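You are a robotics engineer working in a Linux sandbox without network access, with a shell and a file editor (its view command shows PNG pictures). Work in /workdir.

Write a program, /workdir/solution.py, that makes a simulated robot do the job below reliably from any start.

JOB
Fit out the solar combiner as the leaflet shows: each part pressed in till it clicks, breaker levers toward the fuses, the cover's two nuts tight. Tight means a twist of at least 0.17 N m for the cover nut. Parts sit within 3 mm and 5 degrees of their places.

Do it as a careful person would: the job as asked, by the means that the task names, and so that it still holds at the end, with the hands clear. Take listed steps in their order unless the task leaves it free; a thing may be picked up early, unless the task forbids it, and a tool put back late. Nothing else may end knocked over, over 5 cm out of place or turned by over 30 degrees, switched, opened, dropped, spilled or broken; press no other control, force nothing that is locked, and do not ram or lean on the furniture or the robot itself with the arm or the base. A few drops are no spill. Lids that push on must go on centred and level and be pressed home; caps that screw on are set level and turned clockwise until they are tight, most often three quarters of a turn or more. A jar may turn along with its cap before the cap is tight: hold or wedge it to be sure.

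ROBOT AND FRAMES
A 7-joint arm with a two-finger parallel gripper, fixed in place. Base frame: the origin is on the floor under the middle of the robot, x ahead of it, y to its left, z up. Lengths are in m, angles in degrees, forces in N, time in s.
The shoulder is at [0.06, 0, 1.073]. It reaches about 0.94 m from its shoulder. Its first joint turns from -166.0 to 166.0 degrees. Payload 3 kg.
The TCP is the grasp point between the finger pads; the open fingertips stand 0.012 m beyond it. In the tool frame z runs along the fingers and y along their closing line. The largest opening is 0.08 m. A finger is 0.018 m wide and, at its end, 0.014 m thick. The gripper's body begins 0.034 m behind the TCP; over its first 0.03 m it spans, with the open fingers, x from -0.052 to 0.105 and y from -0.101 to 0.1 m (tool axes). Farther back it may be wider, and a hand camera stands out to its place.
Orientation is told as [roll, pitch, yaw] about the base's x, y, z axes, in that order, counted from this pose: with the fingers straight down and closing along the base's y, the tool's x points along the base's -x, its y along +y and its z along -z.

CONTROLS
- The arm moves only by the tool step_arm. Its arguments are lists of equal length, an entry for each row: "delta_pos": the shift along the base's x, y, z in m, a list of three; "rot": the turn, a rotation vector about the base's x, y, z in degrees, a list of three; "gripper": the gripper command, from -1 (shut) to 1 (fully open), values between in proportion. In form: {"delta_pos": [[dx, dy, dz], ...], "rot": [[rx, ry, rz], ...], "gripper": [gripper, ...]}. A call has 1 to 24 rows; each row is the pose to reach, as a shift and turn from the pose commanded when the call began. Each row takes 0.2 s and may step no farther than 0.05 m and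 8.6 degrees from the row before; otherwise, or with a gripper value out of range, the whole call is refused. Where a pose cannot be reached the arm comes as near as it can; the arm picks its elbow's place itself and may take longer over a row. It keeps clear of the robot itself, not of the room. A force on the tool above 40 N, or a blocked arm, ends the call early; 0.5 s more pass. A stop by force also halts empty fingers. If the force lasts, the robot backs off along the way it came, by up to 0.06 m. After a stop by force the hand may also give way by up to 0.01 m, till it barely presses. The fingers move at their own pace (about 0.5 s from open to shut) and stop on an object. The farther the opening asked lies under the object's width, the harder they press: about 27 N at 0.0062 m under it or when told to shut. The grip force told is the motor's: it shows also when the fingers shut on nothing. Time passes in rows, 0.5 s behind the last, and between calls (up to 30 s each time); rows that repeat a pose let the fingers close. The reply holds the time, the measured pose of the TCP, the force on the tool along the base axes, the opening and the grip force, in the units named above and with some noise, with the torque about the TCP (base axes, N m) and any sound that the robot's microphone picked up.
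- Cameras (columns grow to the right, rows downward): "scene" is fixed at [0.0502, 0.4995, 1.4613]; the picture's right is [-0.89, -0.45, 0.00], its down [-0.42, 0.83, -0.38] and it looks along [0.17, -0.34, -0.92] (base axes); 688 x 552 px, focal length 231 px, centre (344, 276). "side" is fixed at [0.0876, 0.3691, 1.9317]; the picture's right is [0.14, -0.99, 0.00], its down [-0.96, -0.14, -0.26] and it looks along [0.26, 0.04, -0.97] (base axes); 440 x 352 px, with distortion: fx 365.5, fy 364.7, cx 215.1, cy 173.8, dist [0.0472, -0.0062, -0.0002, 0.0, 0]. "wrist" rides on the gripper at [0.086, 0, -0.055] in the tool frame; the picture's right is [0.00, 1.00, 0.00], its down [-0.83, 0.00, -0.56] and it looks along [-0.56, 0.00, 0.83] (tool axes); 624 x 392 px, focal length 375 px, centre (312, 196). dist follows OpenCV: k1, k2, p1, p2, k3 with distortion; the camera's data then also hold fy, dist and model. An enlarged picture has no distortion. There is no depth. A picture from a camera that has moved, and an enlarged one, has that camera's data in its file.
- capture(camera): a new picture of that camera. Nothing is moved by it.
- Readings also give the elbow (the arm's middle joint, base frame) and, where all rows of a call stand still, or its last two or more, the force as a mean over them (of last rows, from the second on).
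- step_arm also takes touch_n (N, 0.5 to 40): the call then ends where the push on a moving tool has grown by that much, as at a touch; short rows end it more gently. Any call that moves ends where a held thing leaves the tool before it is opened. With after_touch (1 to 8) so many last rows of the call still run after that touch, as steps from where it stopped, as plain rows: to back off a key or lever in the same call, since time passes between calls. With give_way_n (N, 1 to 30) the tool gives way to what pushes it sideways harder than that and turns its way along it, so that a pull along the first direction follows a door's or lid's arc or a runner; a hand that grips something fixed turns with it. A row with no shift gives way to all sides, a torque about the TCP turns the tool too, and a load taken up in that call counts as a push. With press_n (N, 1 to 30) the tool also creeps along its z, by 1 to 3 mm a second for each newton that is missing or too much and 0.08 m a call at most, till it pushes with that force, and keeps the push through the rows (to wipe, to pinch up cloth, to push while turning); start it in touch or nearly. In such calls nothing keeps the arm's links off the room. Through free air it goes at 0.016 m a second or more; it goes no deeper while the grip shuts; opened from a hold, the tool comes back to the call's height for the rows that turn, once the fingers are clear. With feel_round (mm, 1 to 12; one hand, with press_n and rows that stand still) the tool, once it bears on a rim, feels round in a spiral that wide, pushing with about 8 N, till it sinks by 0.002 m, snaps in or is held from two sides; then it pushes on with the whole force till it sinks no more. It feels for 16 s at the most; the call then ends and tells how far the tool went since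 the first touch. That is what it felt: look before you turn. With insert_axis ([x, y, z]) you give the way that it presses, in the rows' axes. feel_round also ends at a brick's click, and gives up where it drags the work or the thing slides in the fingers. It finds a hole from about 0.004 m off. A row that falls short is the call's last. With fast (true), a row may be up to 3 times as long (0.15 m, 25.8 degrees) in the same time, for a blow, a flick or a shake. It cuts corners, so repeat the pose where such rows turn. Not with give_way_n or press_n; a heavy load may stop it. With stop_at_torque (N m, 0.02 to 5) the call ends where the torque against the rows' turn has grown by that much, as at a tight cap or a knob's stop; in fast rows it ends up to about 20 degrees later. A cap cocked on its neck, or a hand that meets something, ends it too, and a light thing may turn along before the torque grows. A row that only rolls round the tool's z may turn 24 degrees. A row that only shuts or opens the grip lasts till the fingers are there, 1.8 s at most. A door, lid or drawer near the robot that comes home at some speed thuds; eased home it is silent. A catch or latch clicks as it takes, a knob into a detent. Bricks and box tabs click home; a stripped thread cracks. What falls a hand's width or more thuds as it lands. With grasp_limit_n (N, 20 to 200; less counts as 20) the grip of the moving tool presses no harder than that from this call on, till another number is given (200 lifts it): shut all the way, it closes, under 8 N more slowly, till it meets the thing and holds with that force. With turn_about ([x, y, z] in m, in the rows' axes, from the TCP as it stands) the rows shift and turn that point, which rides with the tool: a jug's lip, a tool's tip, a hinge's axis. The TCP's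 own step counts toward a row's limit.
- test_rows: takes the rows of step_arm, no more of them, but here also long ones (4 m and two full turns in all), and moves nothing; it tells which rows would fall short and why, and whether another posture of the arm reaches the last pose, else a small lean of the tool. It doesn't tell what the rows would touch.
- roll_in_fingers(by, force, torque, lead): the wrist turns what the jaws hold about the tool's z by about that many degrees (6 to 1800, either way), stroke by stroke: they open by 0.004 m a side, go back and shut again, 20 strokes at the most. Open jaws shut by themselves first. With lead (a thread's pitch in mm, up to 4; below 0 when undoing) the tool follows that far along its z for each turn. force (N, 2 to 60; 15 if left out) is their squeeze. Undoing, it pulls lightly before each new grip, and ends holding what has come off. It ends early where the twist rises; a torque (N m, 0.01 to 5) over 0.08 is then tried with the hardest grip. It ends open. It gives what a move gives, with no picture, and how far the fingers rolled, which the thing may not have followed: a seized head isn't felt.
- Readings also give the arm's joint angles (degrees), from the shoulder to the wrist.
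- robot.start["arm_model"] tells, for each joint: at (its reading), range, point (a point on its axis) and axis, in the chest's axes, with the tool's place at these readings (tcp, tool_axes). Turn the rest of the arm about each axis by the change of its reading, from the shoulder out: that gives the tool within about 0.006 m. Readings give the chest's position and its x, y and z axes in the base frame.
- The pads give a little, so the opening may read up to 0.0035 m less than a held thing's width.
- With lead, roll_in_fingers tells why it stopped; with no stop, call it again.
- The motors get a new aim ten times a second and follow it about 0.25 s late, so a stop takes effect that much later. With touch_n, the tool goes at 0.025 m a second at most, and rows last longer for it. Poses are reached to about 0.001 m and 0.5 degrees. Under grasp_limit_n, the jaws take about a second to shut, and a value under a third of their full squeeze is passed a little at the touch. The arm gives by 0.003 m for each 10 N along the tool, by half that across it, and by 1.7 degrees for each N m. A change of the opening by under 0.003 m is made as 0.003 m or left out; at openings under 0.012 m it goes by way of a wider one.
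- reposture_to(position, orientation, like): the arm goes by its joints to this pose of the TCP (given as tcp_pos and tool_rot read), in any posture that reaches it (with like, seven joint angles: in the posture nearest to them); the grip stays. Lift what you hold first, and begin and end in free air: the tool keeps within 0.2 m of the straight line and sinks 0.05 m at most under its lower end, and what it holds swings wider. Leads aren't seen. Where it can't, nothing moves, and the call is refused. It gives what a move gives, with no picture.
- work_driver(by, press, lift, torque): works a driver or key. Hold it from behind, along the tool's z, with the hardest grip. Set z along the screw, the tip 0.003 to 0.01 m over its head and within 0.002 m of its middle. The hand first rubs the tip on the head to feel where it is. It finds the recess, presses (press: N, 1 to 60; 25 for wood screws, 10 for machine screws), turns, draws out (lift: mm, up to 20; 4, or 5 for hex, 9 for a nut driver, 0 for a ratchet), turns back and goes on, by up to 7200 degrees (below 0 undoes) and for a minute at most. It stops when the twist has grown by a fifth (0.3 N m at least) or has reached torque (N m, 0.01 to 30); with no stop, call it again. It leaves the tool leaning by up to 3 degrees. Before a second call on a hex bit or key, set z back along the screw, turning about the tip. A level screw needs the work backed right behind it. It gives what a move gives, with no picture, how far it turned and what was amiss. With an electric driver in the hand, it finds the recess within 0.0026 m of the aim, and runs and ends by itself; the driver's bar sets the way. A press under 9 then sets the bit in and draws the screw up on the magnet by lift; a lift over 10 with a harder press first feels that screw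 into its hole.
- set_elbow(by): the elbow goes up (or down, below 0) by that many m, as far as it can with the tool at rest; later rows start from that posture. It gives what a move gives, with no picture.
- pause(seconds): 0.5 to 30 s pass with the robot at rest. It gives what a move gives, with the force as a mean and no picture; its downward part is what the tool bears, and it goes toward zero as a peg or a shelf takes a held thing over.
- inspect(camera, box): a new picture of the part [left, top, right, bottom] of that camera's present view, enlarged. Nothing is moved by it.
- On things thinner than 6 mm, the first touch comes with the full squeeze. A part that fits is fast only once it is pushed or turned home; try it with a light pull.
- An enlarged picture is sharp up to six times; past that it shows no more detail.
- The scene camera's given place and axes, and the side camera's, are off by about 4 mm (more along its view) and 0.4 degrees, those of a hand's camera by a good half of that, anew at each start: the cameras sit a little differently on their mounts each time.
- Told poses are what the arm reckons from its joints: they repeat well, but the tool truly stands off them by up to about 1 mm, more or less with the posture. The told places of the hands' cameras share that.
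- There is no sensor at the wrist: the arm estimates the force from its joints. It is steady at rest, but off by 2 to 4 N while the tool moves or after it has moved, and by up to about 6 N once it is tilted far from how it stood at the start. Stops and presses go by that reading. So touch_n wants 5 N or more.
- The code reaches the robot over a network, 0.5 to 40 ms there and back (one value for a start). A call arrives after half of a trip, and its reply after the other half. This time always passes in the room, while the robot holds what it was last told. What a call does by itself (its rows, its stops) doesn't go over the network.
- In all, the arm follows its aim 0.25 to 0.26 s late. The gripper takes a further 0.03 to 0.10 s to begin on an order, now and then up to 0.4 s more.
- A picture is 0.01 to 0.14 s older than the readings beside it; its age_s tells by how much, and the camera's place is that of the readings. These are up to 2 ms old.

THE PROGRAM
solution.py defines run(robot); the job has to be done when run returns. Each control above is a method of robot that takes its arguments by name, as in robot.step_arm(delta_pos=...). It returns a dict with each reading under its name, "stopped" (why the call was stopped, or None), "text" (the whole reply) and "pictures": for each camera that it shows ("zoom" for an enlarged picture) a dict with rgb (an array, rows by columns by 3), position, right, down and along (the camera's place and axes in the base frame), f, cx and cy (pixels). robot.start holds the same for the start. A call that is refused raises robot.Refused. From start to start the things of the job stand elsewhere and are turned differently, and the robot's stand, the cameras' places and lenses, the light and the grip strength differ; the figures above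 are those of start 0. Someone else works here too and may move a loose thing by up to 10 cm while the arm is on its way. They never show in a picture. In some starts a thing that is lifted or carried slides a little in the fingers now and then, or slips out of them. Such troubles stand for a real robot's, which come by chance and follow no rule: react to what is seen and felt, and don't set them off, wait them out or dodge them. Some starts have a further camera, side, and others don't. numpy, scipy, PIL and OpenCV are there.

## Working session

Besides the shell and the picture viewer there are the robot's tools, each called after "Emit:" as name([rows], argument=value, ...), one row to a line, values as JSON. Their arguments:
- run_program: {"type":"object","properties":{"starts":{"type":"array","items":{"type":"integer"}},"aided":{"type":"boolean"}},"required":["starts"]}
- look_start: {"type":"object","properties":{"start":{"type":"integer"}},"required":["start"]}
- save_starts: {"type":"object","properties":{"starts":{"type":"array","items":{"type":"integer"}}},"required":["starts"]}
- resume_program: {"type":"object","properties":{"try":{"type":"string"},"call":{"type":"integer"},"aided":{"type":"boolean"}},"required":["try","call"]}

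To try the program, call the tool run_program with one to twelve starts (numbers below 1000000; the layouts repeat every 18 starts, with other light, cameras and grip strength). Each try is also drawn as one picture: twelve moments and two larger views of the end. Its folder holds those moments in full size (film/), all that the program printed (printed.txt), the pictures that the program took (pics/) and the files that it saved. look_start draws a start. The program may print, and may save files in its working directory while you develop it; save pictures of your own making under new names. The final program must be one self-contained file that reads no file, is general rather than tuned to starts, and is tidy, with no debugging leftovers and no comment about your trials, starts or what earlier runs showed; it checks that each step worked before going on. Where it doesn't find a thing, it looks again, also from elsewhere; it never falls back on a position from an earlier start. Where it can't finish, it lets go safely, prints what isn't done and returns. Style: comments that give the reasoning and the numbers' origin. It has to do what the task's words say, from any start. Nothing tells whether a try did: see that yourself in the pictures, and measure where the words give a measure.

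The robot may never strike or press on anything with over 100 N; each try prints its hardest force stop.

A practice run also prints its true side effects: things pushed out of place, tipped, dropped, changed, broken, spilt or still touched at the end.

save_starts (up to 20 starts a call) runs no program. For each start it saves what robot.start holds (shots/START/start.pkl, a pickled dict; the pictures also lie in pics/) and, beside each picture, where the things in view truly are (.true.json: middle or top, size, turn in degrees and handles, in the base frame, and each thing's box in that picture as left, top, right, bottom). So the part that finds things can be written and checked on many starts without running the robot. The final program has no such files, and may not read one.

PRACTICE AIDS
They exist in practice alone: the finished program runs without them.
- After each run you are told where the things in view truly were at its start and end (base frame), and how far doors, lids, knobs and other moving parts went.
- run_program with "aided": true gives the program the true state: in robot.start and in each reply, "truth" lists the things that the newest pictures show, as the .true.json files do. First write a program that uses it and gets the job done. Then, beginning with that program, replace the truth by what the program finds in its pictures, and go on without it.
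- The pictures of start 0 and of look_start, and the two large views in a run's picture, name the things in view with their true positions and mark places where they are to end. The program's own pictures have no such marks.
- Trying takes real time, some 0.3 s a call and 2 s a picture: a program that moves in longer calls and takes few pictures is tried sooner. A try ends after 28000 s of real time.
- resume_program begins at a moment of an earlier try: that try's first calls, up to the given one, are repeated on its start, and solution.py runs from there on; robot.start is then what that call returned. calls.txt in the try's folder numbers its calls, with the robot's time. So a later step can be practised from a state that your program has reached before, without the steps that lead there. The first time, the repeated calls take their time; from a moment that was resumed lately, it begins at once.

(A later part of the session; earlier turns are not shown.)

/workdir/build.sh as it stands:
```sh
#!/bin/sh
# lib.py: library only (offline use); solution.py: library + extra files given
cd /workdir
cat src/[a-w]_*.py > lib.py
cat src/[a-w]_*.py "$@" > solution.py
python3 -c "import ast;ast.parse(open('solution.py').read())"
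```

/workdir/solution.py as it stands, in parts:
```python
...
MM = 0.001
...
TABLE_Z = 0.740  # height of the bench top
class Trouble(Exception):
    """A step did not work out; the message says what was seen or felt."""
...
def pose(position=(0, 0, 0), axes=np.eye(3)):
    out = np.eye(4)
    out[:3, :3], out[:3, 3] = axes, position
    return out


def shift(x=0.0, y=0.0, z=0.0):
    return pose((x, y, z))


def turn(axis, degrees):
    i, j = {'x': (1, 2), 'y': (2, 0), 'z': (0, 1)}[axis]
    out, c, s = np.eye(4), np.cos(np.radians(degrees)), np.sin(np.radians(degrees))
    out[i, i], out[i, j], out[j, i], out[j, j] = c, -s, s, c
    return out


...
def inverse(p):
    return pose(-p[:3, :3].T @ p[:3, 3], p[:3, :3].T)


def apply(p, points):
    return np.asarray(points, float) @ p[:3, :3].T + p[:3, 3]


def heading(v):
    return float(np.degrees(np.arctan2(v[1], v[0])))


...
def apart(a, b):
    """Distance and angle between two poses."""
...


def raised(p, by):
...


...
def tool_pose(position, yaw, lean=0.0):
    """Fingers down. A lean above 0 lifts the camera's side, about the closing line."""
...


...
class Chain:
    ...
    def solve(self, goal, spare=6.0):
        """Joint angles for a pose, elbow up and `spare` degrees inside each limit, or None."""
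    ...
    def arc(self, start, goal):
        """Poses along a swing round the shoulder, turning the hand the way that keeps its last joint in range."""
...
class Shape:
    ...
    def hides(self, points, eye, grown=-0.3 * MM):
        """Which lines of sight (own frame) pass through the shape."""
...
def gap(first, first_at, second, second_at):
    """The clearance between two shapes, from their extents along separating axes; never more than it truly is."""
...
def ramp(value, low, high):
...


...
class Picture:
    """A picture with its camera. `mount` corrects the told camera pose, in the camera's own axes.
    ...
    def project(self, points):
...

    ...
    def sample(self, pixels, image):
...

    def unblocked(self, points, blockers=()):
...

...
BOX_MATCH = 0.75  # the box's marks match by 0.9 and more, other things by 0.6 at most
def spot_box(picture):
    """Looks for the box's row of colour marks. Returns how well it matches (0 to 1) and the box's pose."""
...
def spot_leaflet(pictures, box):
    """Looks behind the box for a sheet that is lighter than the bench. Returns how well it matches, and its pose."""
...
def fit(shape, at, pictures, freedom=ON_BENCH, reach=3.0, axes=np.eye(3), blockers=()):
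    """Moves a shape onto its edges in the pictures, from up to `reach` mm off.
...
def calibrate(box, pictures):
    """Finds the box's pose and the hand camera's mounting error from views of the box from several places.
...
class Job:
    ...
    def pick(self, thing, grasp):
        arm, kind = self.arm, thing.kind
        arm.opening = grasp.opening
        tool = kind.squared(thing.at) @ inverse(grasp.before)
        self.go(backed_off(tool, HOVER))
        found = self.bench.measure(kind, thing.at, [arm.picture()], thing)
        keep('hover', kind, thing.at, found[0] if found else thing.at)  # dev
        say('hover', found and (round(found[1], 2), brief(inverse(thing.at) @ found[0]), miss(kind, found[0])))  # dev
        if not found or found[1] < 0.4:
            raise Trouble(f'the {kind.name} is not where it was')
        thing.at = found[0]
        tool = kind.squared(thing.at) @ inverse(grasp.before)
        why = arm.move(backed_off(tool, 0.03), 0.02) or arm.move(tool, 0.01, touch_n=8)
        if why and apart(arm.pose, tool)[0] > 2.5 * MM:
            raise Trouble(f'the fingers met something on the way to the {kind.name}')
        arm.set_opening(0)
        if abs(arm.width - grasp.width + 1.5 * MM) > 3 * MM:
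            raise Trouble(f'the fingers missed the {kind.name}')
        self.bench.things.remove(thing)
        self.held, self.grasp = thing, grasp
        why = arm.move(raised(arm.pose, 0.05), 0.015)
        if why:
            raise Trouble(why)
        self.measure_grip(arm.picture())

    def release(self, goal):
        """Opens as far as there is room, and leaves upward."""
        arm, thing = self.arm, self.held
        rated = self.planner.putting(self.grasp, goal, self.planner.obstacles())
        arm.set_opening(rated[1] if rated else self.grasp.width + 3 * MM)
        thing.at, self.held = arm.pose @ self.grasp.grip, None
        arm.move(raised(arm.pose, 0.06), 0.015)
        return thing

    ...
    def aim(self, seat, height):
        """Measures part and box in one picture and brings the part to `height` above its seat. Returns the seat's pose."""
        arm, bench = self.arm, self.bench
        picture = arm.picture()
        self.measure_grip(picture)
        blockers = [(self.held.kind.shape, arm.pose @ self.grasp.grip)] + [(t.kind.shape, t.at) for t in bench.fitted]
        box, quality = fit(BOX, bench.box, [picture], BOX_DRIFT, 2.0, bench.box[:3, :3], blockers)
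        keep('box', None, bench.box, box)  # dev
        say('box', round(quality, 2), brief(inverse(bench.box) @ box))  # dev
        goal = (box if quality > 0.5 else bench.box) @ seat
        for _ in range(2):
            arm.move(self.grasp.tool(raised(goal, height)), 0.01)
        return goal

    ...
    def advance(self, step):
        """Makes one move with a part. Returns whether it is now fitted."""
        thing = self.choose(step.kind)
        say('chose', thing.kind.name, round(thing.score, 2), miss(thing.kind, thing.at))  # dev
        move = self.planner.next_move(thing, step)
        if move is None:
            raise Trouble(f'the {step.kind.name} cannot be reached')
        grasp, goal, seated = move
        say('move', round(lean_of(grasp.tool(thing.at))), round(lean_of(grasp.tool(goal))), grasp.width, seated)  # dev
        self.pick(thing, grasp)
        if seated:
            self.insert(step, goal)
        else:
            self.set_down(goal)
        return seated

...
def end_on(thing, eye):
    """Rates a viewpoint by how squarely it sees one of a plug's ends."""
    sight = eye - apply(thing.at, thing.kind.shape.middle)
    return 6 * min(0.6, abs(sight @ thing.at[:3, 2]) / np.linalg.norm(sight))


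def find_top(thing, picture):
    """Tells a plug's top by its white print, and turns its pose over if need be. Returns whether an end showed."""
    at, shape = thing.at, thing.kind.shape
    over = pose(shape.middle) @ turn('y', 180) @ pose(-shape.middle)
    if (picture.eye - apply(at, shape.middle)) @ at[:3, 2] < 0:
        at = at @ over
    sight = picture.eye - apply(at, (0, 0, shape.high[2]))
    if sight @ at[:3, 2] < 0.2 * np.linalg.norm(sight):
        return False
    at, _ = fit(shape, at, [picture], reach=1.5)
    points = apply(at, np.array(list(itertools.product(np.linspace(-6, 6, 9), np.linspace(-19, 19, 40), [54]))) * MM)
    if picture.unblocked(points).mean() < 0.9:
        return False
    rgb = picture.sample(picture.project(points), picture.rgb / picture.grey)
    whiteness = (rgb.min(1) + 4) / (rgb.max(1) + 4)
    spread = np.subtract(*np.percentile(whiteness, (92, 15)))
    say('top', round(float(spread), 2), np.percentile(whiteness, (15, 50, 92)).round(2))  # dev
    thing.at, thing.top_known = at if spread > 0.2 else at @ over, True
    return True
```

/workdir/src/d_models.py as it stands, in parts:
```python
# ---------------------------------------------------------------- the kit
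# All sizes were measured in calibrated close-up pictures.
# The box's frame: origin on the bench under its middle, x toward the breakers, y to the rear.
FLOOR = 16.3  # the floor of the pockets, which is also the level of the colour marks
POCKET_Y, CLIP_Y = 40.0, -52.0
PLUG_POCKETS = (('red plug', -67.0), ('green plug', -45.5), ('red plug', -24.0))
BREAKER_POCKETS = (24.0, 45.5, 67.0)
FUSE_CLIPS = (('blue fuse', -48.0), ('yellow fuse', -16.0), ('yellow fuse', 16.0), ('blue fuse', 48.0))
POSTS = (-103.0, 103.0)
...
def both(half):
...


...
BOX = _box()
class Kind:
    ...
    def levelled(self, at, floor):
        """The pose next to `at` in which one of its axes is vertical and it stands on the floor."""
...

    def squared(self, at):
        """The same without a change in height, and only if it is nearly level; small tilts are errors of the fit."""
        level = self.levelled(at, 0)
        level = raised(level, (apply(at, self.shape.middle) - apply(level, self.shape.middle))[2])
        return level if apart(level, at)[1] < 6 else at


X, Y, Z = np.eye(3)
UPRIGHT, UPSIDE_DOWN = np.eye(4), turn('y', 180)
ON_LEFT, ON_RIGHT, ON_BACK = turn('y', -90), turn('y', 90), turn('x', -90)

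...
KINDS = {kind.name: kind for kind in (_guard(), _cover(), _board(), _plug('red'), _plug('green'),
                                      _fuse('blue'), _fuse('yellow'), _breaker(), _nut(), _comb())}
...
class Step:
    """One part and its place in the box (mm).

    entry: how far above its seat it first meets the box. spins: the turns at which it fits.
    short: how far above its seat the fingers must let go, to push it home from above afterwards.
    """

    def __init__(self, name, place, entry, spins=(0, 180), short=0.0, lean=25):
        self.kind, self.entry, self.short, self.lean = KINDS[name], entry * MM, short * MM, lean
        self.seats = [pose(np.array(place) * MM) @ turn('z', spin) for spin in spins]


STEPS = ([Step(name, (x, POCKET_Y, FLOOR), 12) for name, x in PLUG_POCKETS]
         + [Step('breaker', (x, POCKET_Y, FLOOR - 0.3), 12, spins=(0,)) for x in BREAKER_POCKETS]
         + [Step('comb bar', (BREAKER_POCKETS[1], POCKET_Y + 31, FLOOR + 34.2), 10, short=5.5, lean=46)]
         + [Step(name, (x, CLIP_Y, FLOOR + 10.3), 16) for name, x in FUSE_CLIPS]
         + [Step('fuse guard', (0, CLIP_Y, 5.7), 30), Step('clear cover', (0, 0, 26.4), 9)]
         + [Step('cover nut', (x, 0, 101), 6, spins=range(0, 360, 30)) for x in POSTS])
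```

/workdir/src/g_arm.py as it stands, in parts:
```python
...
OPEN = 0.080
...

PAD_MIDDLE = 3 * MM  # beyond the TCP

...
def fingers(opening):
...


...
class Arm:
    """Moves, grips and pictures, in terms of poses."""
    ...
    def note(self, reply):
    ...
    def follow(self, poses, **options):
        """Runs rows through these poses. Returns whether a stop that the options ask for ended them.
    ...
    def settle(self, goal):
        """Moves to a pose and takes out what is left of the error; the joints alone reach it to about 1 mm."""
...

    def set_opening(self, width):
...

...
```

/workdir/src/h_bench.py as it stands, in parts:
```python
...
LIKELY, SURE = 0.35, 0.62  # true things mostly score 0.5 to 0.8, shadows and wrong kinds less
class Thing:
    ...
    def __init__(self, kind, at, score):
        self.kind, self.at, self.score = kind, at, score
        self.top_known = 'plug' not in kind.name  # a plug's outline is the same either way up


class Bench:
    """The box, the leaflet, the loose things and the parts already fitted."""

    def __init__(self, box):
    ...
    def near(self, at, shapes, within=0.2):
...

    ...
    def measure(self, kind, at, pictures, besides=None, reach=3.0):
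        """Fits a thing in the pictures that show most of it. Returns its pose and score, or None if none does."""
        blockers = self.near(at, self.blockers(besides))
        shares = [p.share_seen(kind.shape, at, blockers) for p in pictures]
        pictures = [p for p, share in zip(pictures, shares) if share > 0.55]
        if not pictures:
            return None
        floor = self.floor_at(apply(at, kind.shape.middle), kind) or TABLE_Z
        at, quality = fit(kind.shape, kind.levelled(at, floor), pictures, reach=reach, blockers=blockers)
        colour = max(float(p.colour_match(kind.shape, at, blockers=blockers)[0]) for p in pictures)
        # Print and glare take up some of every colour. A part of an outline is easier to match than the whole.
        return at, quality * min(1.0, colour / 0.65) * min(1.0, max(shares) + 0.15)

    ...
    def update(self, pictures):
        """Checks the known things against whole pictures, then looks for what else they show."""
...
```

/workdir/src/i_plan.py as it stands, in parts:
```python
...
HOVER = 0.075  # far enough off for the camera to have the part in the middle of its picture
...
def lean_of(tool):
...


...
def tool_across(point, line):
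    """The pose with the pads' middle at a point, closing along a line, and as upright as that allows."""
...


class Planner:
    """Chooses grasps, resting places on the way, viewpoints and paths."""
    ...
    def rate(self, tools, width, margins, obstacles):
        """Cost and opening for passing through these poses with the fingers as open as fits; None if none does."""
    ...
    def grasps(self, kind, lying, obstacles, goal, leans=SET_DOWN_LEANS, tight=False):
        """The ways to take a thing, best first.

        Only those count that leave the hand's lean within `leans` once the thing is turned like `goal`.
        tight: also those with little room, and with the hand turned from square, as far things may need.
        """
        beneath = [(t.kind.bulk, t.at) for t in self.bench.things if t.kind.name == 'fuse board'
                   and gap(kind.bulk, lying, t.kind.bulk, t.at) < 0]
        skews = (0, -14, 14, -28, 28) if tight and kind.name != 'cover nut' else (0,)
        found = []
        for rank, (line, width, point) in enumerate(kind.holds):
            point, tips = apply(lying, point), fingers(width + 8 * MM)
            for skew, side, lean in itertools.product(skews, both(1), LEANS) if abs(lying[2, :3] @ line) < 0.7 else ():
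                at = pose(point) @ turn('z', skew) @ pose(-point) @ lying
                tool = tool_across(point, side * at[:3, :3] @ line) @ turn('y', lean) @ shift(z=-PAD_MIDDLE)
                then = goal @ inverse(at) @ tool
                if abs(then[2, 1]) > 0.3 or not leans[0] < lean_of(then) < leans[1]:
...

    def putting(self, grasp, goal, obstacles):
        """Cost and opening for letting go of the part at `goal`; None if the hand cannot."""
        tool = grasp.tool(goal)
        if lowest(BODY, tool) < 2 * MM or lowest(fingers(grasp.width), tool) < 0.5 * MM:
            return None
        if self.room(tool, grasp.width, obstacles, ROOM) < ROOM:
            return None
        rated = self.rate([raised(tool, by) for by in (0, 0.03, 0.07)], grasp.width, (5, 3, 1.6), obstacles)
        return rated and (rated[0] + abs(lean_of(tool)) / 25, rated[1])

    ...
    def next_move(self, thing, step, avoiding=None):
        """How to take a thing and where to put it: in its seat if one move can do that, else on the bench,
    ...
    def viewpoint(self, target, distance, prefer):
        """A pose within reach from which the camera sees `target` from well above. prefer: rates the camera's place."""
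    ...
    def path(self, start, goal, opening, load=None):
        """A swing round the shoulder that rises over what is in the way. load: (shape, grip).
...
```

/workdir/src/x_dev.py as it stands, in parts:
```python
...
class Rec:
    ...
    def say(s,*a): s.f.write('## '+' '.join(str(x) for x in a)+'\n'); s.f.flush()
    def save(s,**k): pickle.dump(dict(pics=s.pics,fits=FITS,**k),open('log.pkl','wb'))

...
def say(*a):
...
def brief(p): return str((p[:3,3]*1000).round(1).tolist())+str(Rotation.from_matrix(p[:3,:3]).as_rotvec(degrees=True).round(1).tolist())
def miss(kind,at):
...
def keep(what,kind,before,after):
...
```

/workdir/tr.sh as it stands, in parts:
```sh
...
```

```bash
cd /workdir && cat > src/j_job.py <<'E'


# ---------------------------------------------------------------- looking

CONFIRMED = 0.45  # the score that a part needs in a close picture before it is taken


def end_on(thing, eye):
    """Rates a viewpoint by how squarely it sees one of a plug's ends."""
    sight = eye - thing.middle
    return 6 * min(0.6, abs(sight @ thing.at[:3, 2]) / np.linalg.norm(sight))


def find_top(thing, picture):
    """Tells a plug's top by its white print, and turns its pose over if need be. Returns whether an end showed."""
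    at, shape = thing.at, thing.kind.shape
    over = pose(shape.middle) @ turn('y', 180) @ pose(-shape.middle)
    if (picture.eye - thing.middle) @ at[:3, 2] < 0:
        at = at @ over
    sight = picture.eye - apply(at, (0, 0, shape.high[2]))
    if sight @ at[:3, 2] < 0.2 * np.linalg.norm(sight):
        return False
    at, _ = fit(shape, at, [picture], reach=1.5)
    points = apply(at, np.array(list(itertools.product(np.linspace(-6, 6, 9), np.linspace(-19, 19, 40), [54]))) * MM)
    if picture.unblocked(points).mean() < 0.9:
        return False
    rgb = picture.sample(picture.project(points), picture.rgb / picture.grey)
    whiteness = (rgb.min(1) + 4) / (rgb.max(1) + 4)
    spread = np.subtract(*np.percentile(whiteness, (92, 15)))  # over 0.4 on the print, under 0.15 on a bare end
    keep('top', thing.kind, at, at)  # dev
    say('top', round(float(spread), 2), np.percentile(whiteness, (15, 50, 92)).round(2))  # dev
    thing.at, thing.top_known = at if spread > 0.27 else at @ over, True
    return True


class Scout:
    """Takes the hand camera round, and keeps the bench's state up to date."""

    def __init__(self, arm):
        self.arm, self.bench, self.planner = arm, None, None
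        self.eyes = []  # where it has lately looked from; a second look is to show something new

    def go(self, goal, load=None):
        self.arm.follow(self.planner.path(self.arm.pose, goal, self.arm.opening, load))

    def begin(self, start):
        """Finds the box, calibrates the hand camera on it, and surveys the bench."""
        match, box = max((spot_box(Picture(data)) for data in start['pictures'].values()), key=lambda found: found[0])
        if match < BOX_MATCH:
            box = self.sweep_for_box()
        self.bench = Bench(box)
        self.planner = Planner(self.arm.chain, self.bench)
        marks = apply(box, [(x, y, FLOOR * MM) for x in both(0.075) for y in (-0.065, 0.058)])
        close = []
        for swing in (270, 180, 90):
            self.go(Arm.viewpoint(marks.mean(0), heading(box[:, 0]) + swing, 0.27, 12))
            close.append(self.arm.picture(marks, 0.012))
        wide = self.survey()
        self.bench.box, self.arm.mount = calibrate(box, close + wide)
        self.bench.leaflet = spot_leaflet(wide, self.bench.box)[1]
        self.bench.update(wide)

    def sweep_for_box(self):
        """Swings the hand round at the height at which it starts, looking outward."""
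        arm = self.arm
        for bearing in (0, 40, 80, -40, -80):
            view = shift(*arm.chain.shoulder[:2]) @ turn('z', bearing) @ tool_pose((0.42, 0, arm.pose[2, 3]), 180, 5)
            arm.follow(arm.chain.arc(arm.pose, view))
            match, box = spot_box(arm.picture())
            if match > BOX_MATCH:
                return box
        raise Trouble('the box is nowhere to be seen')

    def survey(self, aside=0.0):
        """Pictures of the whole bench, in two rows of three; `aside` shifts them along it."""
        pictures, yaw = [], heading(self.bench.box[:, 0]) + 90
        self.arm.opening = OPEN
        for x, y in ((0.34, -0.06), (0, -0.06), (-0.34, -0.06), (-0.34, 0.12), (0, 0.12), (0.34, 0.12)):
            target = apply(self.bench.box, (min(x + aside, 0.36), y, 0))
            views = (Arm.viewpoint(target, yaw, 0.47, lean) for lean in range(25, -20, -5))
            view = next((view for view in views if self.arm.chain.solve(view) is not None), None)
            if view is not None:
                self.go(view)
                pictures.append(self.arm.picture())
        return pictures

    def look(self, target, distance, thing=None):
        """A picture of a place, past whatever may hide it."""
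        blockers = self.bench.near(pose(target), self.bench.blockers(thing))
        around = target + np.array(list(itertools.product(both(0.02), both(0.02), [0.005])))

        def prefer(eye):
            hidden = np.any([shape.hides(apply(inverse(at), around), apply(inverse(at), eye)) for shape, at in blockers]
                            or [[False]], axis=0)
            stale = sum(ramp(np.linalg.norm(eye - other), 0.15, 0) for other in self.eyes)
            return (end_on(thing, eye) if thing and not thing.top_known else 0.0) - 2 * hidden.mean() - 2 * stale

        self.arm.opening = OPEN
        self.go(self.planner.viewpoint(target, distance, prefer))
        picture = self.arm.picture()
        self.eyes.append(picture.eye)
        return picture

    def examine(self, thing):
        """Measures a thing from close by. Returns it as it is now known, or None if it is not there."""
        kind = thing.kind
        for _ in range(3):
            self.bench.update([self.look(thing.middle, max(0.27, 2.2 * kind.bulk.radius), thing)])
            there = [t for t in self.bench.things if t.kind is kind and np.linalg.norm(t.middle - thing.middle) < 0.035]
            say('examined', kind.name, [(round(t.score, 2), miss(kind, t.at)) for t in there])  # dev
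            if not there:
                return None
            thing = max(there, key=lambda t: t.score)
            keep('look', kind, thing.at, thing.at)  # dev
            if thing.score > CONFIRMED and (
                    thing.top_known or find_top(thing, self.arm.picture(apply(thing.at, kind.shape.corners)))):
                return thing
        thing.score = min(thing.score, LIKELY)
        return None

    def candidates(self, kind, near=None):
        """Yields the loose parts of a kind, each freshly measured. near: where one was last put or lost."""
        done = []
        for aside in (None, -0.12, 0.1):
            if aside is not None:
                self.bench.update(self.survey(aside))
                done = []
            while True:
                things = [t for t in self.bench.things if t.kind is kind
                          and all(np.linalg.norm(t.middle - place) > 0.02 for place in done)]
                if not things:
                    break
                thing = max(things, key=lambda t: t.score + (near is not None and np.linalg.norm(t.middle - near) < 0.12))
                done.append(thing.middle)
                thing = self.examine(thing)
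                if thing:
                    done.append(thing.middle)
                    yield thing
            if any(t.kind is kind and t.score > CONFIRMED for t in self.bench.things):
                return


# ---------------------------------------------------------------- handling

# How far (mm and degrees, along and about the tool's axes) a part may be from where it was gripped.
GRIPPED = (0.5, 0.4, 0.5, 1.0, 2.5, 1.0)
SLID = (3.0, 0.4, 3.0, 1.0, 8.0, 1.0)  # the pads still fix three of the six
BOX_DRIFT = (1.0, 1.0, 0.7, 0.1, 0.1, 0.3)  # the box seems to shift as the arm's error changes with its posture
FIRM = 26  # N; with the overshoot of a stop this stays under the arm's own limit of 40
OVERTRAVEL = 0.012  # the arm gives 3 mm for each 10 N, so a firm push is aimed this far past the seat
NUT_TORQUE, NUT_PITCH = 0.25, 1.25  # N m, half as much again as asked; mm


class Job:
    def __init__(self, robot):
        self.robot, self.arm = robot, Arm(robot)
        self.scout = Scout(self.arm)
        self.held = self.grasp = None
        self.place = None  # where the part in work was last put down or lost

    @property
    def bench(self):
        return self.scout.bench

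    @property
    def planner(self):
        return self.scout.planner

    def held_at(self):
        return self.arm.pose @ self.grasp.grip

    def carry(self, goal):
        self.scout.go(self.grasp.tool(goal), (self.held.kind.bulk, self.grasp.grip))

    def measure_grip(self, picture):
        """Finds how the held part sits in the fingers. Returns the share of its edges that bear that out."""
        tool, kind, grasp = self.arm.pose, self.held.kind, self.grasp
        at, quality = fit(kind.shape, tool @ grasp.taken, [picture], GRIPPED, 2.0, tool[:3, :3])
        first = quality  # dev
        # A slide goes downward and turns the part about the closing line. Depth shows poorly in one
        # picture, so a slide is believed only where it explains clearly more.
        starts = [(0, 0)] if quality > 0.62 else itertools.product((0, 4, 8, 13), (0, -12, 12, -25, 25))
        for drop, angle in starts:
            start = raised(tool, -drop * MM) @ turn('y', angle) @ grasp.taken
            other, better = fit(kind.shape, start, [picture], SLID, 3.0, tool[:3, :3])
            if better > quality + (0.1 if grasp.slid is False else 0.0):
                at, quality, grasp.slid = other, better, True
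        at = kind.unspun(at, tool @ grasp.taken)
        keep('grip', kind, tool @ grasp.taken, at)  # dev
        say('grip', round(first, 2), round(quality, 2), 'SLID' if grasp.slid else '', brief(inverse(grasp.taken) @ inverse(tool) @ at), miss(kind, at))  # dev
        grasp.grip = inverse(tool) @ at
        if grasp.slid:
            grasp.taken, grasp.slid = grasp.grip, False
        return quality

    def pick(self, thing, grasp):
        arm, kind = self.arm, thing.kind

        def backed_off(by):
            return kind.squared(thing.at) @ inverse(grasp.before) @ pose(by * grasp.way)

        arm.opening, self.place = grasp.opening, thing.middle
        self.scout.go(backed_off(HOVER))
        found = self.bench.measure(kind, thing.at, [arm.picture()], thing)
        keep('hover', kind, thing.at, found[0] if found else thing.at)  # dev
        say('hover', found and (round(found[1], 2), brief(inverse(thing.at) @ found[0]), miss(kind, found[0])))  # dev
        if found and found[1] < 0.3:
            raise Trouble(f'the {kind.name} is not where it was')
        if found:
            thing.at = found[0]
        tool = backed_off(0)
        if arm.move(tool, 0.005, touch_n=8) and apart(arm.pose, tool)[0] > 2.5 * MM:
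            raise Trouble(f'the fingers met something on the way to the {kind.name}')
        arm.set_opening(0)
        # The pads give, so the opening reads up to 3.5 mm less than the width.
        if not -5 * MM < arm.width - grasp.width < max(2 * MM, grasp.opening - grasp.width - 6 * MM):
            raise Trouble(f'the fingers missed the {kind.name}')
        self.bench.things.remove(thing)
        self.held, self.grasp, arm.holding = thing, grasp, True
        grasp.taken, grasp.slid = grasp.grip, False
        lifted = raised(arm.pose, 5 * MM)
        arm.follow([lifted] + arm.line(lifted, lifted @ pose(0.02 * grasp.way), 0.01))
        if self.measure_grip(arm.picture()) < 0.3:
            arm.move(tool, 0.005, touch_n=6)
            self.let_go()
            raise Trouble(f'the {kind.name} does not sit in the fingers as it should')

    def let_go(self):
        """Opens as far as there is room, and leaves upward."""
        arm, thing = self.arm, self.held
        thing.at = self.held_at()
        rated = self.planner.putting(self.grasp, thing.at, self.planner.obstacles())
        self.held = None
        arm.set_opening(rated[1] if rated else arm.width + 6 * MM)
        arm.move(raised(arm.pose, 0.06), 0.015)
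        return thing

    def set_down(self, goal):
        arm = self.arm
        self.carry(raised(goal, 0.02))
        self.measure_grip(arm.picture())
        arm.move(self.grasp.tool(raised(goal, 8 * MM)), 0.01)
        arm.move(self.grasp.tool(raised(goal, -5 * MM)), 0.002, touch_n=6)
        thing = self.let_go()
        thing.at = goal
        self.bench.things.append(thing)
        self.place = thing.middle

    def aim(self, seat, height):
        """Measures part and box in one picture and brings the part to `height` above its seat. Returns the seat's pose."""
        arm, bench = self.arm, self.bench
        picture = arm.picture()
        self.measure_grip(picture)
        blockers = [(self.held.kind.bulk, self.held_at())] + [(t.kind.bulk, t.at) for t in bench.fitted]
        box, quality = fit(BOX, bench.box, [picture], BOX_DRIFT, 2.0, bench.box[:3, :3], blockers)
        keep('box', None, bench.box, box)  # dev
        say('box', round(quality, 2), brief(inverse(bench.box) @ box))  # dev
        goal = (box if quality > 0.5 else bench.box) @ seat
        arm.settle(self.grasp.tool(raised(goal, height)))
        return goal

    def lower(self, step, seat):
        """Brings the held part into its place. Returns the place's pose."""
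        arm = self.arm
        for attempt in range(3):
            self.aim(seat, step.entry + 5 * MM)
            goal = self.aim(seat, step.entry + 3 * MM)
            arm.clicked = False
            arm.move(self.grasp.tool(raised(goal, step.short or -OVERTRAVEL)), 0.002, touch_n=step.push)
            say('down', brief(inverse(goal) @ self.held_at()), arm.clicked)  # dev
            if not arm.clicked and self.held_at()[2, 3] - goal[2, 3] > step.inside:
                arm.follow([arm.pose] * 5, press_n=max(step.push, 10), feel_round=3, insert_axis=[0, 0, -1])
                say('FELT', brief(inverse(goal) @ self.held_at()), arm.clicked)  # dev
            if arm.clicked or self.held_at()[2, 3] - goal[2, 3] < step.inside:
                return goal
            arm.move(raised(arm.pose, step.entry + 0.02), 0.005)
        raise Trouble(f'the {step.kind.name} does not go into its place')

    def push_home(self, thing, goal):
        """Pushes a part down with the shut fingers. Returns how far above its seat it then stands."""
        arm = self.arm
        point, line = thing.kind.top
        obstacles = self.planner.obstacles(thing)
        tools = [tool_across(apply(goal, point), side * goal[:3, :3] @ line) @ shift(z=-FINGERTIP) for side in both(1)]
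        tool = min(tools, key=lambda tool: (self.planner.rate([tool], 0, (1,), obstacles) or [9])[0])
        arm.opening = 0.0
        self.scout.go(raised(tool, 0.03))
        arm.settle(raised(tool, 0.015))
        arm.move(raised(tool, -OVERTRAVEL), 0.002, touch_n=FIRM + 4)
        height = arm.pose[2, 3] - tool[2, 3]
        arm.move(raised(tool, 0.05), 0.015)
        say('PUSHED', round(height / MM, 1), arm.clicked)  # dev
        return height

    def tighten(self):
        """Runs the held nut down its stud until the twist is reached."""
        arm = self.arm
        arm.holding = False
        for _ in range(4):
            reply = arm.note(self.robot.roll_in_fingers(by=1800, force=15, torque=NUT_TORQUE, lead=NUT_PITCH))
            arm.opening = arm.width
            if reply['stopped'] or 'rolled: 1800' not in reply['text']:
                return
        raise Trouble('the nut does not get tight')

    def insert(self, step, planned):
        arm, bench = self.arm, self.bench
        seat = min(step.seats, key=lambda seat: apart(bench.box @ seat, planned)[1])
        self.carry(raised(bench.box @ seat, step.entry + 0.025))
        goal = self.lower(step, seat)
        if step.kind.name == 'cover nut':
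            self.tighten()
            say('rolled', brief(inverse(goal) @ self.held_at()))  # dev
        thing = self.let_go()
        thing.at = bench.box @ seat
        bench.fitted.append(thing)
        for _ in range(2):
            if thing.kind.top and not arm.clicked:
                self.push_home(thing, goal)
        if thing.kind.top and not arm.clicked:
            say('NOCLICK')  # dev
        arm.picture()  # dev
        keep('left', thing.kind, thing.at, thing.at)  # dev
        say('left', miss(thing.kind, thing.at))  # dev

    # ---- the order of work

    def handle(self, thing, step, avoiding=None):
        """Makes one move with a part. Returns whether it is now fitted, or None if it cannot be moved."""
        move = self.planner.next_move(thing, step, avoiding)
        if move is None:
            say('NOPLAN', thing.kind.name)  # dev
            return None
        grasp, goal, seated = move
        say('move', thing.kind.name, round(lean_of(grasp.tool(thing.at))), round(lean_of(grasp.tool(goal))), round(grasp.width / MM), seated, 'from', (apply(inverse(self.bench.box), thing.middle) / MM).round().tolist())  # dev
        self.pick(thing, grasp)
        if seated:
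            self.insert(step, goal)
        else:
            self.set_down(goal)
        self.scout.eyes.clear()
        return seated

    def put_aside(self, thing, steps):
        """Moves a part to where it can still be taken when its turn comes. Returns whether it did."""
        turn_at = [step.kind for step in steps].index(thing.kind)
        coming = [(step.kind.bulk, self.bench.box @ step.seats[0]) for step in steps[:turn_at + 1]]
        thing = self.scout.examine(thing)
        return bool(thing) and self.handle(thing, steps[turn_at], coming) is not None

    def make_room(self, steps):
        """Takes loose parts away from the box that the next part would shut in."""
        coming = [(steps[0].kind.bulk, self.bench.box @ steps[0].seats[0])]
        later = {step.kind for step in steps[1:]}
        for thing in list(self.bench.things):
            if thing in self.bench.things and thing.kind in later and self.bench.near(thing.at, coming):
                then = self.planner.effort(thing, coming)
                if then > 2.5 and then > self.planner.effort(thing) + 1:
                    say('ROOM', thing.kind.name, round(then, 1))  # dev
                    self.put_aside(thing, steps)

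    def advance(self, steps):
        """Makes one move toward fitting the first of these parts. Returns whether it is now fitted."""
        step, stuck = steps[0], []
        self.make_room(steps)
        for thing in self.scout.candidates(step.kind, self.place):
            seated = self.handle(thing, step)
            if seated is not None:
                return seated
            stuck.append(thing)
        if not stuck:
            raise Trouble(f'no {step.kind.name} is to be seen')
        kinds = {step.kind for step in steps}
        for other in sorted(self.bench.things, key=lambda t: gap(t.kind.bulk, t.at, step.kind.bulk, stuck[0].at))[:4]:
            if other not in stuck and other.kind in kinds and self.put_aside(other, steps):
                return False
        raise Trouble(f'the {step.kind.name} cannot be reached')

    def recover(self):
        """Puts back what is still held, gets the hand clear, and looks at where the trouble was."""
        arm = self.arm
        if self.held and arm.holding:
            arm.move(raised(arm.pose, 0.02), 0.01)
            self.set_down(self.held.at)
            return
        if self.held:
            self.place, self.held = np.r_[self.held_at()[:2, 3], TABLE_Z], None
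            say('LOST at', (apply(inverse(self.bench.box), self.held_at()[:3, 3]) / MM).round().tolist())  # dev
        arm.set_opening(arm.width + 6 * MM)
        arm.move(raised(arm.pose, 0.07), 0.02)
        if self.place is not None:
            self.bench.update([self.scout.look(self.place, 0.33)])

    def do(self, steps):
        """Fits the first of these parts, in as many moves and tries as is reasonable."""
        self.bench.wanted = [kind for kind in KINDS.values() if not kind.holds or any(s.kind is kind for s in steps)]
        self.bench.things = [t for t in self.bench.things if t.kind in self.bench.wanted]
        self.place, troubles, shaken = None, [], False
        while len(troubles) < 6:
            try:
                if shaken:
                    shaken = False
                    self.recover()
                for _ in range(8):
                    if self.advance(steps):
                        return
                raise Trouble(f'the {steps[0].kind.name} does not come to lie as needed')
            except Trouble as trouble:
                say('TROUBLE', trouble)  # dev
                troubles.append(trouble)
                shaken = True
        raise troubles[-1]
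E
python3 - <<'E'
import re
def sub(p,a,b):
    s=open(p).read(); assert a in s,(p,a); open(p,'w').write(s.replace(a,b))
sub('src/h_bench.py',"""  # a plug's outline is the same either way up
""","""  # a plug's outline is the same either way up

    @property
    def middle(self):
        return apply(self.at, self.kind.shape.middle)
""")
sub('src/h_bench.py',"""        at, quality = fit(kind.shape, kind.levelled(at, floor), pictures, reach=reach, blockers=blockers)
""","""        found, quality = fit(kind.shape, kind.levelled(at, floor), pictures, reach=reach, blockers=blockers)
        at = kind.unspun(found, at)
""")
sub('src/d_models.py',"""        return level if apart(level, at)[1] < 6 else at
""","""        return level if apart(level, at)[1] < 6 else at

    def unspun(self, at, before):
        \"\"\"A round thing's turn about its own axis does not show, so it is kept as it was.\"\"\"
        return at @ turn('z', -heading((inverse(before) @ at)[:2, 0])) if self.rests[0][1] == 0 else at
""")
sub('src/d_models.py',"""    short: how far above its seat the fingers must let go, to push it home from above afterwards.
    \"\"\"

    def __init__(self, name, place, entry, spins=(0, 180), short=0.0, lean=25):
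        self.kind, self.entry, self.short, self.lean = KINDS[name], entry * MM, short * MM, lean
""","""    inside: the height above its seat under which it is known to have gone in. push: the force (N) to put it in with.
    short: how far above its seat the fingers must let go, to push it home from above afterwards.
    lean: how far the hand may lean meanwhile.
    \"\"\"

    def __init__(self, name, place, entry, inside, push=26, spins=(0, 180), short=0.0, lean=25):
        self.kind, self.push, self.lean = KINDS[name], push, lean
        self.entry, self.inside, self.short = entry * MM, inside * MM, short * MM
""")
s=open('src/d_models.py').read()
i=s.index('STEPS = (')
s=s[:i]+'''STEPS = ([Step(name, (x, POCKET_Y, FLOOR), 12, 5) for name, x in PLUG_POCKETS]
         + [Step('breaker', (x, POCKET_Y, FLOOR - 0.3), 12, 5, spins=(0,)) for x in BREAKER_POCKETS]
         + [Step('comb bar', (BREAKER_POCKETS[1], POCKET_Y + 31, FLOOR + 34.2), 10, 7.5, push=8, short=5.5, lean=46)]
         + [Step(name, (x, CLIP_Y, FLOOR + 10.3), 16, 4) for name, x in FUSE_CLIPS]
         + [Step('fuse guard', (0, CLIP_Y, 5.7), 30, 4), Step('clear cover', (0, 0, 26.4), 9, 3, push=15)]
         + [Step('cover nut', (x, 0, 101), 10, 12, push=7, spins=range(0, 360, 30)) for x in POSTS])
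'''
open('src/d_models.py','w').write(s)
sub('src/g_arm.py',"PAD_MIDDLE = 3 * MM  # beyond the TCP","PAD_MIDDLE, FINGERTIP = 3 * MM, 12 * MM  # beyond the TCP")
sub('src/i_plan.py',"""    def putting(self, grasp, goal, obstacles):""","""    def effort(self, thing, more=()):
        \"\"\"How awkward a thing is to take, with some more obstacles about.\"\"\"
        at = thing.kind.squared(thing.at)
        for tight in (False, True):
            grasps = self.grasps(thing.kind, at, self.obstacles(thing) + list(more), at, tight=tight)
            if grasps:
                return grasps[0].cost + 2 * tight
        return np.inf

    def putting(self, grasp, goal, obstacles):""")
E
cat > src/e4.py <<'E'
import traceback
def run(robot):
    global REC
    REC=robot=Rec(robot); job=REC.job=Job(robot); t0=time.time(); k=-1
    try:
        job.scout.begin(robot.start); say('box',brief(job.bench.box),brief(job.arm.mount),[(t.kind.name,round(t.score,2)) for t in job.bench.things])
        for k in range(len(STEPS)):
            say('=====',k,STEPS[k].kind.name,round(time.time()-t0))
            job.do(STEPS[k:])
        print('done',round(time.time()-t0))
    except Exception as e:
        say('END',traceback.format_exc()); print('END',k,repr(e)[:150])
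    robot.save(box=job.bench.box,mount=job.arm.mount)
E
./build.sh src/x_dev.py src/e4.py && python3 -m pyflakes solution.py 2>&1 | head
```

```text
python3.13: No module named pyflakes
```

Emit:
run_program(starts=[3,0], aided=true)

```text
start 3: the program ran to its end; ended at 585 s after 338 calls; force stops 0; side effects: none; picture: runs/011_start3/film.png
truly, at the start (base frame, m): clear cover middle [0.763, 0.25, 0.787], turned -33.0 degrees; blue string fuse middle [0.051, 0.639, 0.755], turned -32.0 degrees; yellow string fuse middle [0.085, 0.618, 0.755], turned -32.0 degrees; yellow string fuse middle [0.152, 0.575, 0.755], turned -32.0 degrees; blue string fuse middle [0.119, 0.597, 0.755], turned -32.0 degrees; fuse guard middle [0.256, 0.633, 0.766], turned 126.0 degrees; red surge plug middle [0.197, 0.431, 0.749], turned -110.0 degrees; circuit breaker middle [0.45, 0.204, 0.777], turned -52.0 degrees; green surge plug middle [0.487, 0.629, 0.749], turned 1.0 degrees; circuit breaker middle [0.489, 0.183, 0.777], turned -46.0 degrees; red surge plug middle [0.381, 0.615, 0.749], turned 114.0 degrees; circuit breaker middle [0.573, 0.077, 0.777], turned -38.0 degrees; comb bar middle [0.333, 0.328, 0.746], turned 4.0 degrees; cover nut middle [0.108, 0.477, 0.752], turned -88.0 degrees; cover nut middle [0.498, 0.53, 0.752], turned 17.0 degrees; fuse board middle [0.124, 0.593, 0.749], turned -32.0 degrees
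truly, at the end (base frame, m): clear cover middle [0.763, 0.25, 0.787], turned -33.0 degrees; blue string fuse middle [0.051, 0.639, 0.755], turned -32.0 degrees; yellow string fuse middle [0.085, 0.618, 0.755], turned -32.0 degrees; yellow string fuse middle [0.152, 0.575, 0.755], turned -32.0 degrees; blue string fuse middle [0.119, 0.597, 0.755], turned -32.0 degrees; fuse guard middle [0.256, 0.633, 0.766], turned 126.0 degrees; red surge plug middle [0.439, 0.48, 0.783], turned -45.0 degrees; circuit breaker middle [0.503, 0.416, 0.793], turned -45.0 degrees; green surge plug middle [0.425, 0.495, 0.783], turned 135.0 degrees; circuit breaker middle [0.488, 0.431, 0.793], turned -45.0 degrees; red surge plug middle [0.409, 0.51, 0.783], turned -46.0 degrees; circuit breaker middle [0.473, 0.446, 0.793], turned -45.0 degrees; comb bar middle [0.51, 0.453, 0.814], turned -45.0 degrees; cover nut middle [0.127, 0.489, 0.752], turned 92.0 degrees; cover nut middle [0.498, 0.53, 0.752], turned 17.0 degrees; leaflet middle [0.657, 0.675, 0.873], turned -45.0 degrees
END 6 Trouble('the hand stopped 61 mm and 0 degrees short')

start 0: the program ran to its end; ended at 234 s after 118 calls; force stops 0; side effects: comb surge2 is still touched; picture: runs/011_start0/film.png
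truly, at the start (base frame, m): clear cover middle [0.718, 0.274, 0.787], turned -38.0 degrees; blue string fuse middle [0.072, 0.58, 0.755], turned -35.0 degrees; yellow string fuse middle [0.105, 0.557, 0.755], turned -35.0 degrees; yellow string fuse middle [0.171, 0.511, 0.755], turned -35.0 degrees; blue string fuse middle [0.138, 0.534, 0.755], turned -35.0 degrees; fuse guard middle [0.32, 0.74, 0.766], turned -67.0 degrees; red surge plug middle [0.183, 0.636, 0.749], turned 110.0 degrees; circuit breaker middle [0.51, 0.239, 0.777], turned -34.0 degrees; green surge plug middle [0.474, 0.635, 0.749], turned 36.0 degrees; circuit breaker middle [0.561, 0.146, 0.777], turned -44.0 degrees; red surge plug middle [0.037, 0.753, 0.749], turned 72.0 degrees; circuit breaker middle [0.649, 0.09, 0.777], turned -37.0 degrees; comb bar middle [0.539, 0.555, 0.746], turned 95.0 degrees; cover nut middle [0.238, 0.675, 0.752], turned -97.0 degrees; cover nut middle [0.601, 0.498, 0.752], turned -116.0 degrees
truly, at the end (base frame, m): clear cover middle [0.718, 0.274, 0.787], turned -38.0 degrees; blue string fuse middle [0.072, 0.58, 0.755], turned -35.0 degrees; yellow string fuse middle [0.105, 0.557, 0.755], turned -35.0 degrees; yellow string fuse middle [0.171, 0.511, 0.755], turned -35.0 degrees; blue string fuse middle [0.138, 0.534, 0.755], turned -35.0 degrees; fuse guard middle [0.32, 0.74, 0.766], turned -67.0 degrees; red surge plug middle [0.409, 0.511, 0.783], turned 135.0 degrees; circuit breaker middle [0.51, 0.239, 0.777], turned -34.0 degrees; green surge plug middle [0.474, 0.635, 0.749], turned 36.0 degrees; circuit breaker middle [0.561, 0.146, 0.777], turned -44.0 degrees; red surge plug middle [0.409, 0.509, 0.843], turned -45.0 degrees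; circuit breaker middle [0.649, 0.09, 0.777], turned -37.0 degrees; comb bar middle [0.539, 0.555, 0.746], turned 95.0 degrees; cover nut middle [0.238, 0.675, 0.752], turned -97.0 degrees; cover nut middle [0.601, 0.498, 0.752], turned -116.0 degrees; fuse board middle [0.143, 0.53, 0.749], turned -35.0 degrees
END 0 Trouble('the hand stopped 14 mm and 0 degrees short')
```

```bash
cd /workdir && sh tr.sh 011_start0 200 | grep -v "^box" | head -90
```

```text
===== 0 red plug 31
examined red plug [(0.65,'T [0.5,-1.3,0.2] z 0.749 yaw 110.0')]
top 0.52 [0.4  0.43 0.91]
move red plug -20 70 45 False from [-316.0,-30.0,9.0]
hover (0.84,'[0.3,0,0][0.1,-0.5,-0.1]','T [0.5,-1.2,0.1] z 0.749 yaw 110.0')
grip 0.69 0.69  [0.1,0,0.1][-0.2,0.1,0] T [0.8,-1.0,0.2] z 0.774 yaw 59.0
grip 0.69 0.69  [-0.1,0.2,0.5][-0.2,-1.1,0.1] T [-0.8,-0.1,0.1] z 0.788 yaw -180.0
[32] t77.5  (7,[-0.1,-0.3,-13.3]) {'touch_n': 6} z0.7839 F[-2.1,-3.4,-1.4] w0.0444 g27.2 ["row 6: TOUCH"]
examined red plug [(0.61,'T [-2.0,1.0,4.5] z 0.767 yaw -180.0')]
examined red plug [(0.7,'T [0.4,-2.1,0.4] z 0.767 yaw -180.0')]
top 0.61 [0.36 0.38 0.97]
move red plug 0 0 45 True from [-221.0,-8.0,26.0]
hover (0.72,'[-1.4,-0.9,-0.2][0.1,0.2,0.1]','T [0.6,-0.2,0.6] z 0.767 yaw -180.0')
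grip 0.79 0.79  [-0.3,-0.4,0.8][-0.2,-1.9,0.1] T [0.8,0.7,-0.1] z 0.792 yaw -180.0
grip 0.77 0.77  [0.1,-0.1,0.8][0.1,-1.9,0] T [1.0,-0.3,0.1] z 0.821 yaw 135.0
grip 0.85 0.85  [0,-0.1,0.2][0,-0.5,0.1] T [0.7,-0.1,0] z 0.799 yaw 135.0
[58] t118.8  (14,[-0.3,0.5,-26.7]) {'touch_n': 26} z0.8012 F[-5.7,-8.7,21.0] w0.0448 g27.0 ['heard: snap']
down [-0.3,0.2,-1.0][0.1,-0.3,0.2] True
TROUBLE the hand stopped 11 mm and 0 degrees short
examined red plug [(0.55,'T [1.2,-0.3,0.4] z 0.749 yaw 72.0')]
top 0.55 [0.36 0.4  0.91]
move red plug -20 70 45 False from [-502.0,-51.0,8.0]
hover (0.74,'[0.8,0,-0.3][0.2,-0.1,0.2]','T [0.9,-0.9,-0.4] z 0.749 yaw 72.0')
TROUBLE the fingers missed the red plug
examined red plug [(0.69,'T [-0.3,-0.6,0] z 0.749 yaw -85.0')]
top 0.57 [0.34 0.37 0.91]
move red plug 50 -40 45 False from [-518.0,-138.0,9.0]
hover (0.74,'[0.7,0,-0.4][0,-0.7,0.1]','T [0.3,-1.4,-0.2] z 0.749 yaw -85.0')
grip 0.79 0.79  [-1.3,-0.2,0][0.1,2.8,-0.1] T [-0.4,-1.3,-0.1] z 0.772 yaw 90.0
grip 0.81 0.81  [-2.5,-0.4,0.8][-0.3,4.6,0.1] T [0,0.1,-0.2] z 0.788 yaw 0
[89] t179.2  (7,[0.6,0.3,-13.3]) {'touch_n': 6} z0.786 F[-2.0,-1.0,1.7] w0.0448 g27.2 ["row 7: TOUCH"]
examined red plug [(0.67,'T [0.8,-0.5,0.2] z 0.767 yaw 0')]
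move red plug 0 0 45 True from [-488.0,-112.0,26.0]
hover (0.76,'[-1.1,-0.5,-0.4][-0.5,0.3,0.1]','T [1.2,0.4,0.6] z 0.767 yaw 0')
grip 0.85 0.85  [-0.2,-0.2,0.4][0.4,-0.2,-0.1] T [0.8,1.1,0.7] z 0.792 yaw 0
TROUBLE the hand stopped 13 mm and 0 degrees short
TROUBLE the hand stopped 13 mm and 0 degrees short
grip 0.58 0.84 SLID [0.2,-0.4,2.7][0,-0.4,0.1] T [0.9,0.8,1.0] z 0.79 yaw 0
[106] t212.4  (7,[-0.1,0.2,-12.5]) {'touch_n': 6} z0.783 F[-0.9,-1.2,-1.3] w0.0448 g27.3 ["row 7: TOUCH"]
examined red plug [(0.68,'T [1.0,-0.2,0.8] z 0.767 yaw 0')]
move red plug 0 0 45 True from [-490.0,-111.0,26.0]
hover (0.78,'[-0.1,-0.4,0][-0.2,0.5,0.5]','T [0.6,-0.1,0.8] z 0.767 yaw 0')
grip 0.87 0.87  [-0.4,-0.4,0.3][0.1,0.2,-0.1] T [0.3,1.0,0.2] z 0.792 yaw 0
TROUBLE the hand stopped 13 mm and 0 degrees short
TROUBLE the hand stopped 14 mm and 0 degrees short
END Traceback (most recent call last):
    raise Trouble(f'the hand stopped {distance / MM:.0f} mm and {angle:.0f} degrees short')
<run_path>.Trouble: the hand stopped 14 mm and 0 degrees short
```

```bash
cd /workdir && sh tr.sh 011_start3 200 | grep -vE "^box|^hover|^grip" | tail -60
```

```text
examined red plug [(0.78,'T [0.5,-0.8,0.4] z 0.749 yaw -110.0')]
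top 0.04 [0.33 0.34 0.37]
move red plug -20 70 45 False from [-161.0,-165.0,9.0]
[150] t289.3  (7,[0.1,-0.6,-12.3]) {'touch_n': 6} z0.7836 F[-1.0,4.6,2.9] w0.0444 g35.1 ["row 6: TOUCH"]
examined red plug [(0.61,'T [-2.9,-0.4,4.1] z 0.767 yaw -140.0')]
examined red plug [(0.74,'T [0.7,-0.7,0.1] z 0.767 yaw -140.0')]
top 0.22 [0.75 0.79 0.97]
NOPLAN red plug
examined cover nut [(0.67,'T [0.3,-0.3,0.3] z 0.752 yaw -88.0')]
move cover nut 0 0 22 False from [-256.0,-196.0,12.0]
[171] t331.4  (7,[0.5,-0.3,-12.2]) {'touch_n': 6} z0.7601 F[2.2,0.5,0.5] w0.0209 g34.6 ["row 7: TOUCH"]
examined red plug [(0.58,'T [-2.7,-0.1,4.1] z 0.767 yaw -140.0')]
examined red plug [(0.74,'T [0.9,-0.5,0.1] z 0.767 yaw -140.0')]
top 0.23 [0.75 0.79 0.98]
NOPLAN red plug
examined cover nut [(0.69,'T [0.5,0.3,0.3] z 0.752 yaw -8.0')]
move cover nut 0 0 22 False from [-250.0,-174.0,12.0]
[192] t372.4  (7,[-0.6,-0.2,-13.0]) {'touch_n': 6} z0.7604 F[3.5,-0.9,-0.9] w0.0207 g34.9 ["row 7: TOUCH"]
examined red plug [(0.6,'T [0,0.3,-0.2] z 0.767 yaw -140.0')]
top 0.63 [0.33 0.35 0.96]
move red plug 0 0 45 True from [-160.0,-161.0,27.0]
[215] t403.6  (14,[0.2,0.5,-26.2]) {'touch_n': 26} z0.8013 F[0.8,0.1,0.7] w0.0447 g35.5 ['heard: snap',"row 13: TOUCH"]
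down [0,0.2,-1.1][0,0.1,0] True
left T [0.4,-0.2,-0.3] z 0.783 yaw -45.0
===== 3 breaker 206
examined breaker [(0.78,'T [-0.1,0.3,0.1] z 0.777 yaw -38.0')]
move breaker 0 0 45 True from [356.0,-151.0,37.0]
[240] t439.2  (14,[0.2,0.6,-26.8]) {'touch_n': 26} z0.817 F[0.7,-1.7,-0.3] w0.0447 g34.9 ['heard: snap',"row 14: TOUCH"]
down [0,-0.2,-0.3][0.2,0.1,0] True
left T [0.5,-0.2,0] z 0.793 yaw -45.0
===== 4 breaker 221
examined breaker [(0.72,'T [0.5,0,0.3] z 0.777 yaw -46.0')]
move breaker 0 0 45 True from [221.0,-135.0,37.0]
[263] t472.5  (14,[0,0.1,-27.2]) {'touch_n': 26} z0.8164 F[-0.3,-1.7,0.5] w0.0449 g34.8 ['heard: snap',"row 14: TOUCH"]
down [-0.1,-0.3,-0.6][0.2,-0.1,-0.1] True
left T [0.2,-0.2,0] z 0.793 yaw -45.0
===== 5 breaker 235
examined breaker [(0.8,'T [0.7,-0.3,0.1] z 0.777 yaw -52.0')]
move breaker 0 0 45 True from [179.0,-147.0,37.0]
[286] t503.3  (14,[-0.4,0.4,-26.6]) {'touch_n': 26} z0.8244 F[2.1,0,-1.4] w0.0447 g34.4 ["row 11: TOUCH"]
down [0,0.5,6.9][0.2,-0.3,-0.1] False
[287] t510.5  (5,[0,0,0]) {'press_n': 26 feel3} z0.8168 F[2.4,2.9,-0.2] w0.0447 g34.9 ['went: [0,-0.0011,-0.0011]','heard: snap','row 5: SANK']
FELT [-1.0,0.8,-0.7][1.2,1.5,-0.2] True
left T [-0.1,-0.2,0] z 0.793 yaw -45.0
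===== 6 comb bar 252
examined comb bar [(0.6,'T [0.1,0,0] z 0.746 yaw 4.0')]
move comb bar 1 0 20 False from [9.0,-143.0,6.0]
[302] t533.4  (7,[0.3,0.5,-13.0]) {'touch_n': 6} z0.7534 F[2.9,0.7,0.8] w0.0191 g35.2 ["row 6: TOUCH"]
examined comb bar [(0.59,'T [0.1,-0.4,0] z 0.746 yaw 3.0')]
move comb bar 50 -40 20 True from [245.0,-115.0,6.0]
down [0.5,1.2,6.0][-0.3,-0.1,0] False
TROUBLE the hand stopped 12 mm and 0 degrees short
TROUBLE the hand stopped 35 mm and 0 degrees short
TROUBLE the hand stopped 44 mm and 0 degrees short
TROUBLE the hand stopped 52 mm and 0 degrees short
TROUBLE the hand stopped 62 mm and 0 degrees short
TROUBLE the hand stopped 61 mm and 0 degrees short
END Traceback (most recent call last):
    raise Trouble(f'the hand stopped {distance / MM:.0f} mm and {angle:.0f} degrees short')
<run_path>.Trouble: the hand stopped 61 mm and 0 degrees short
```

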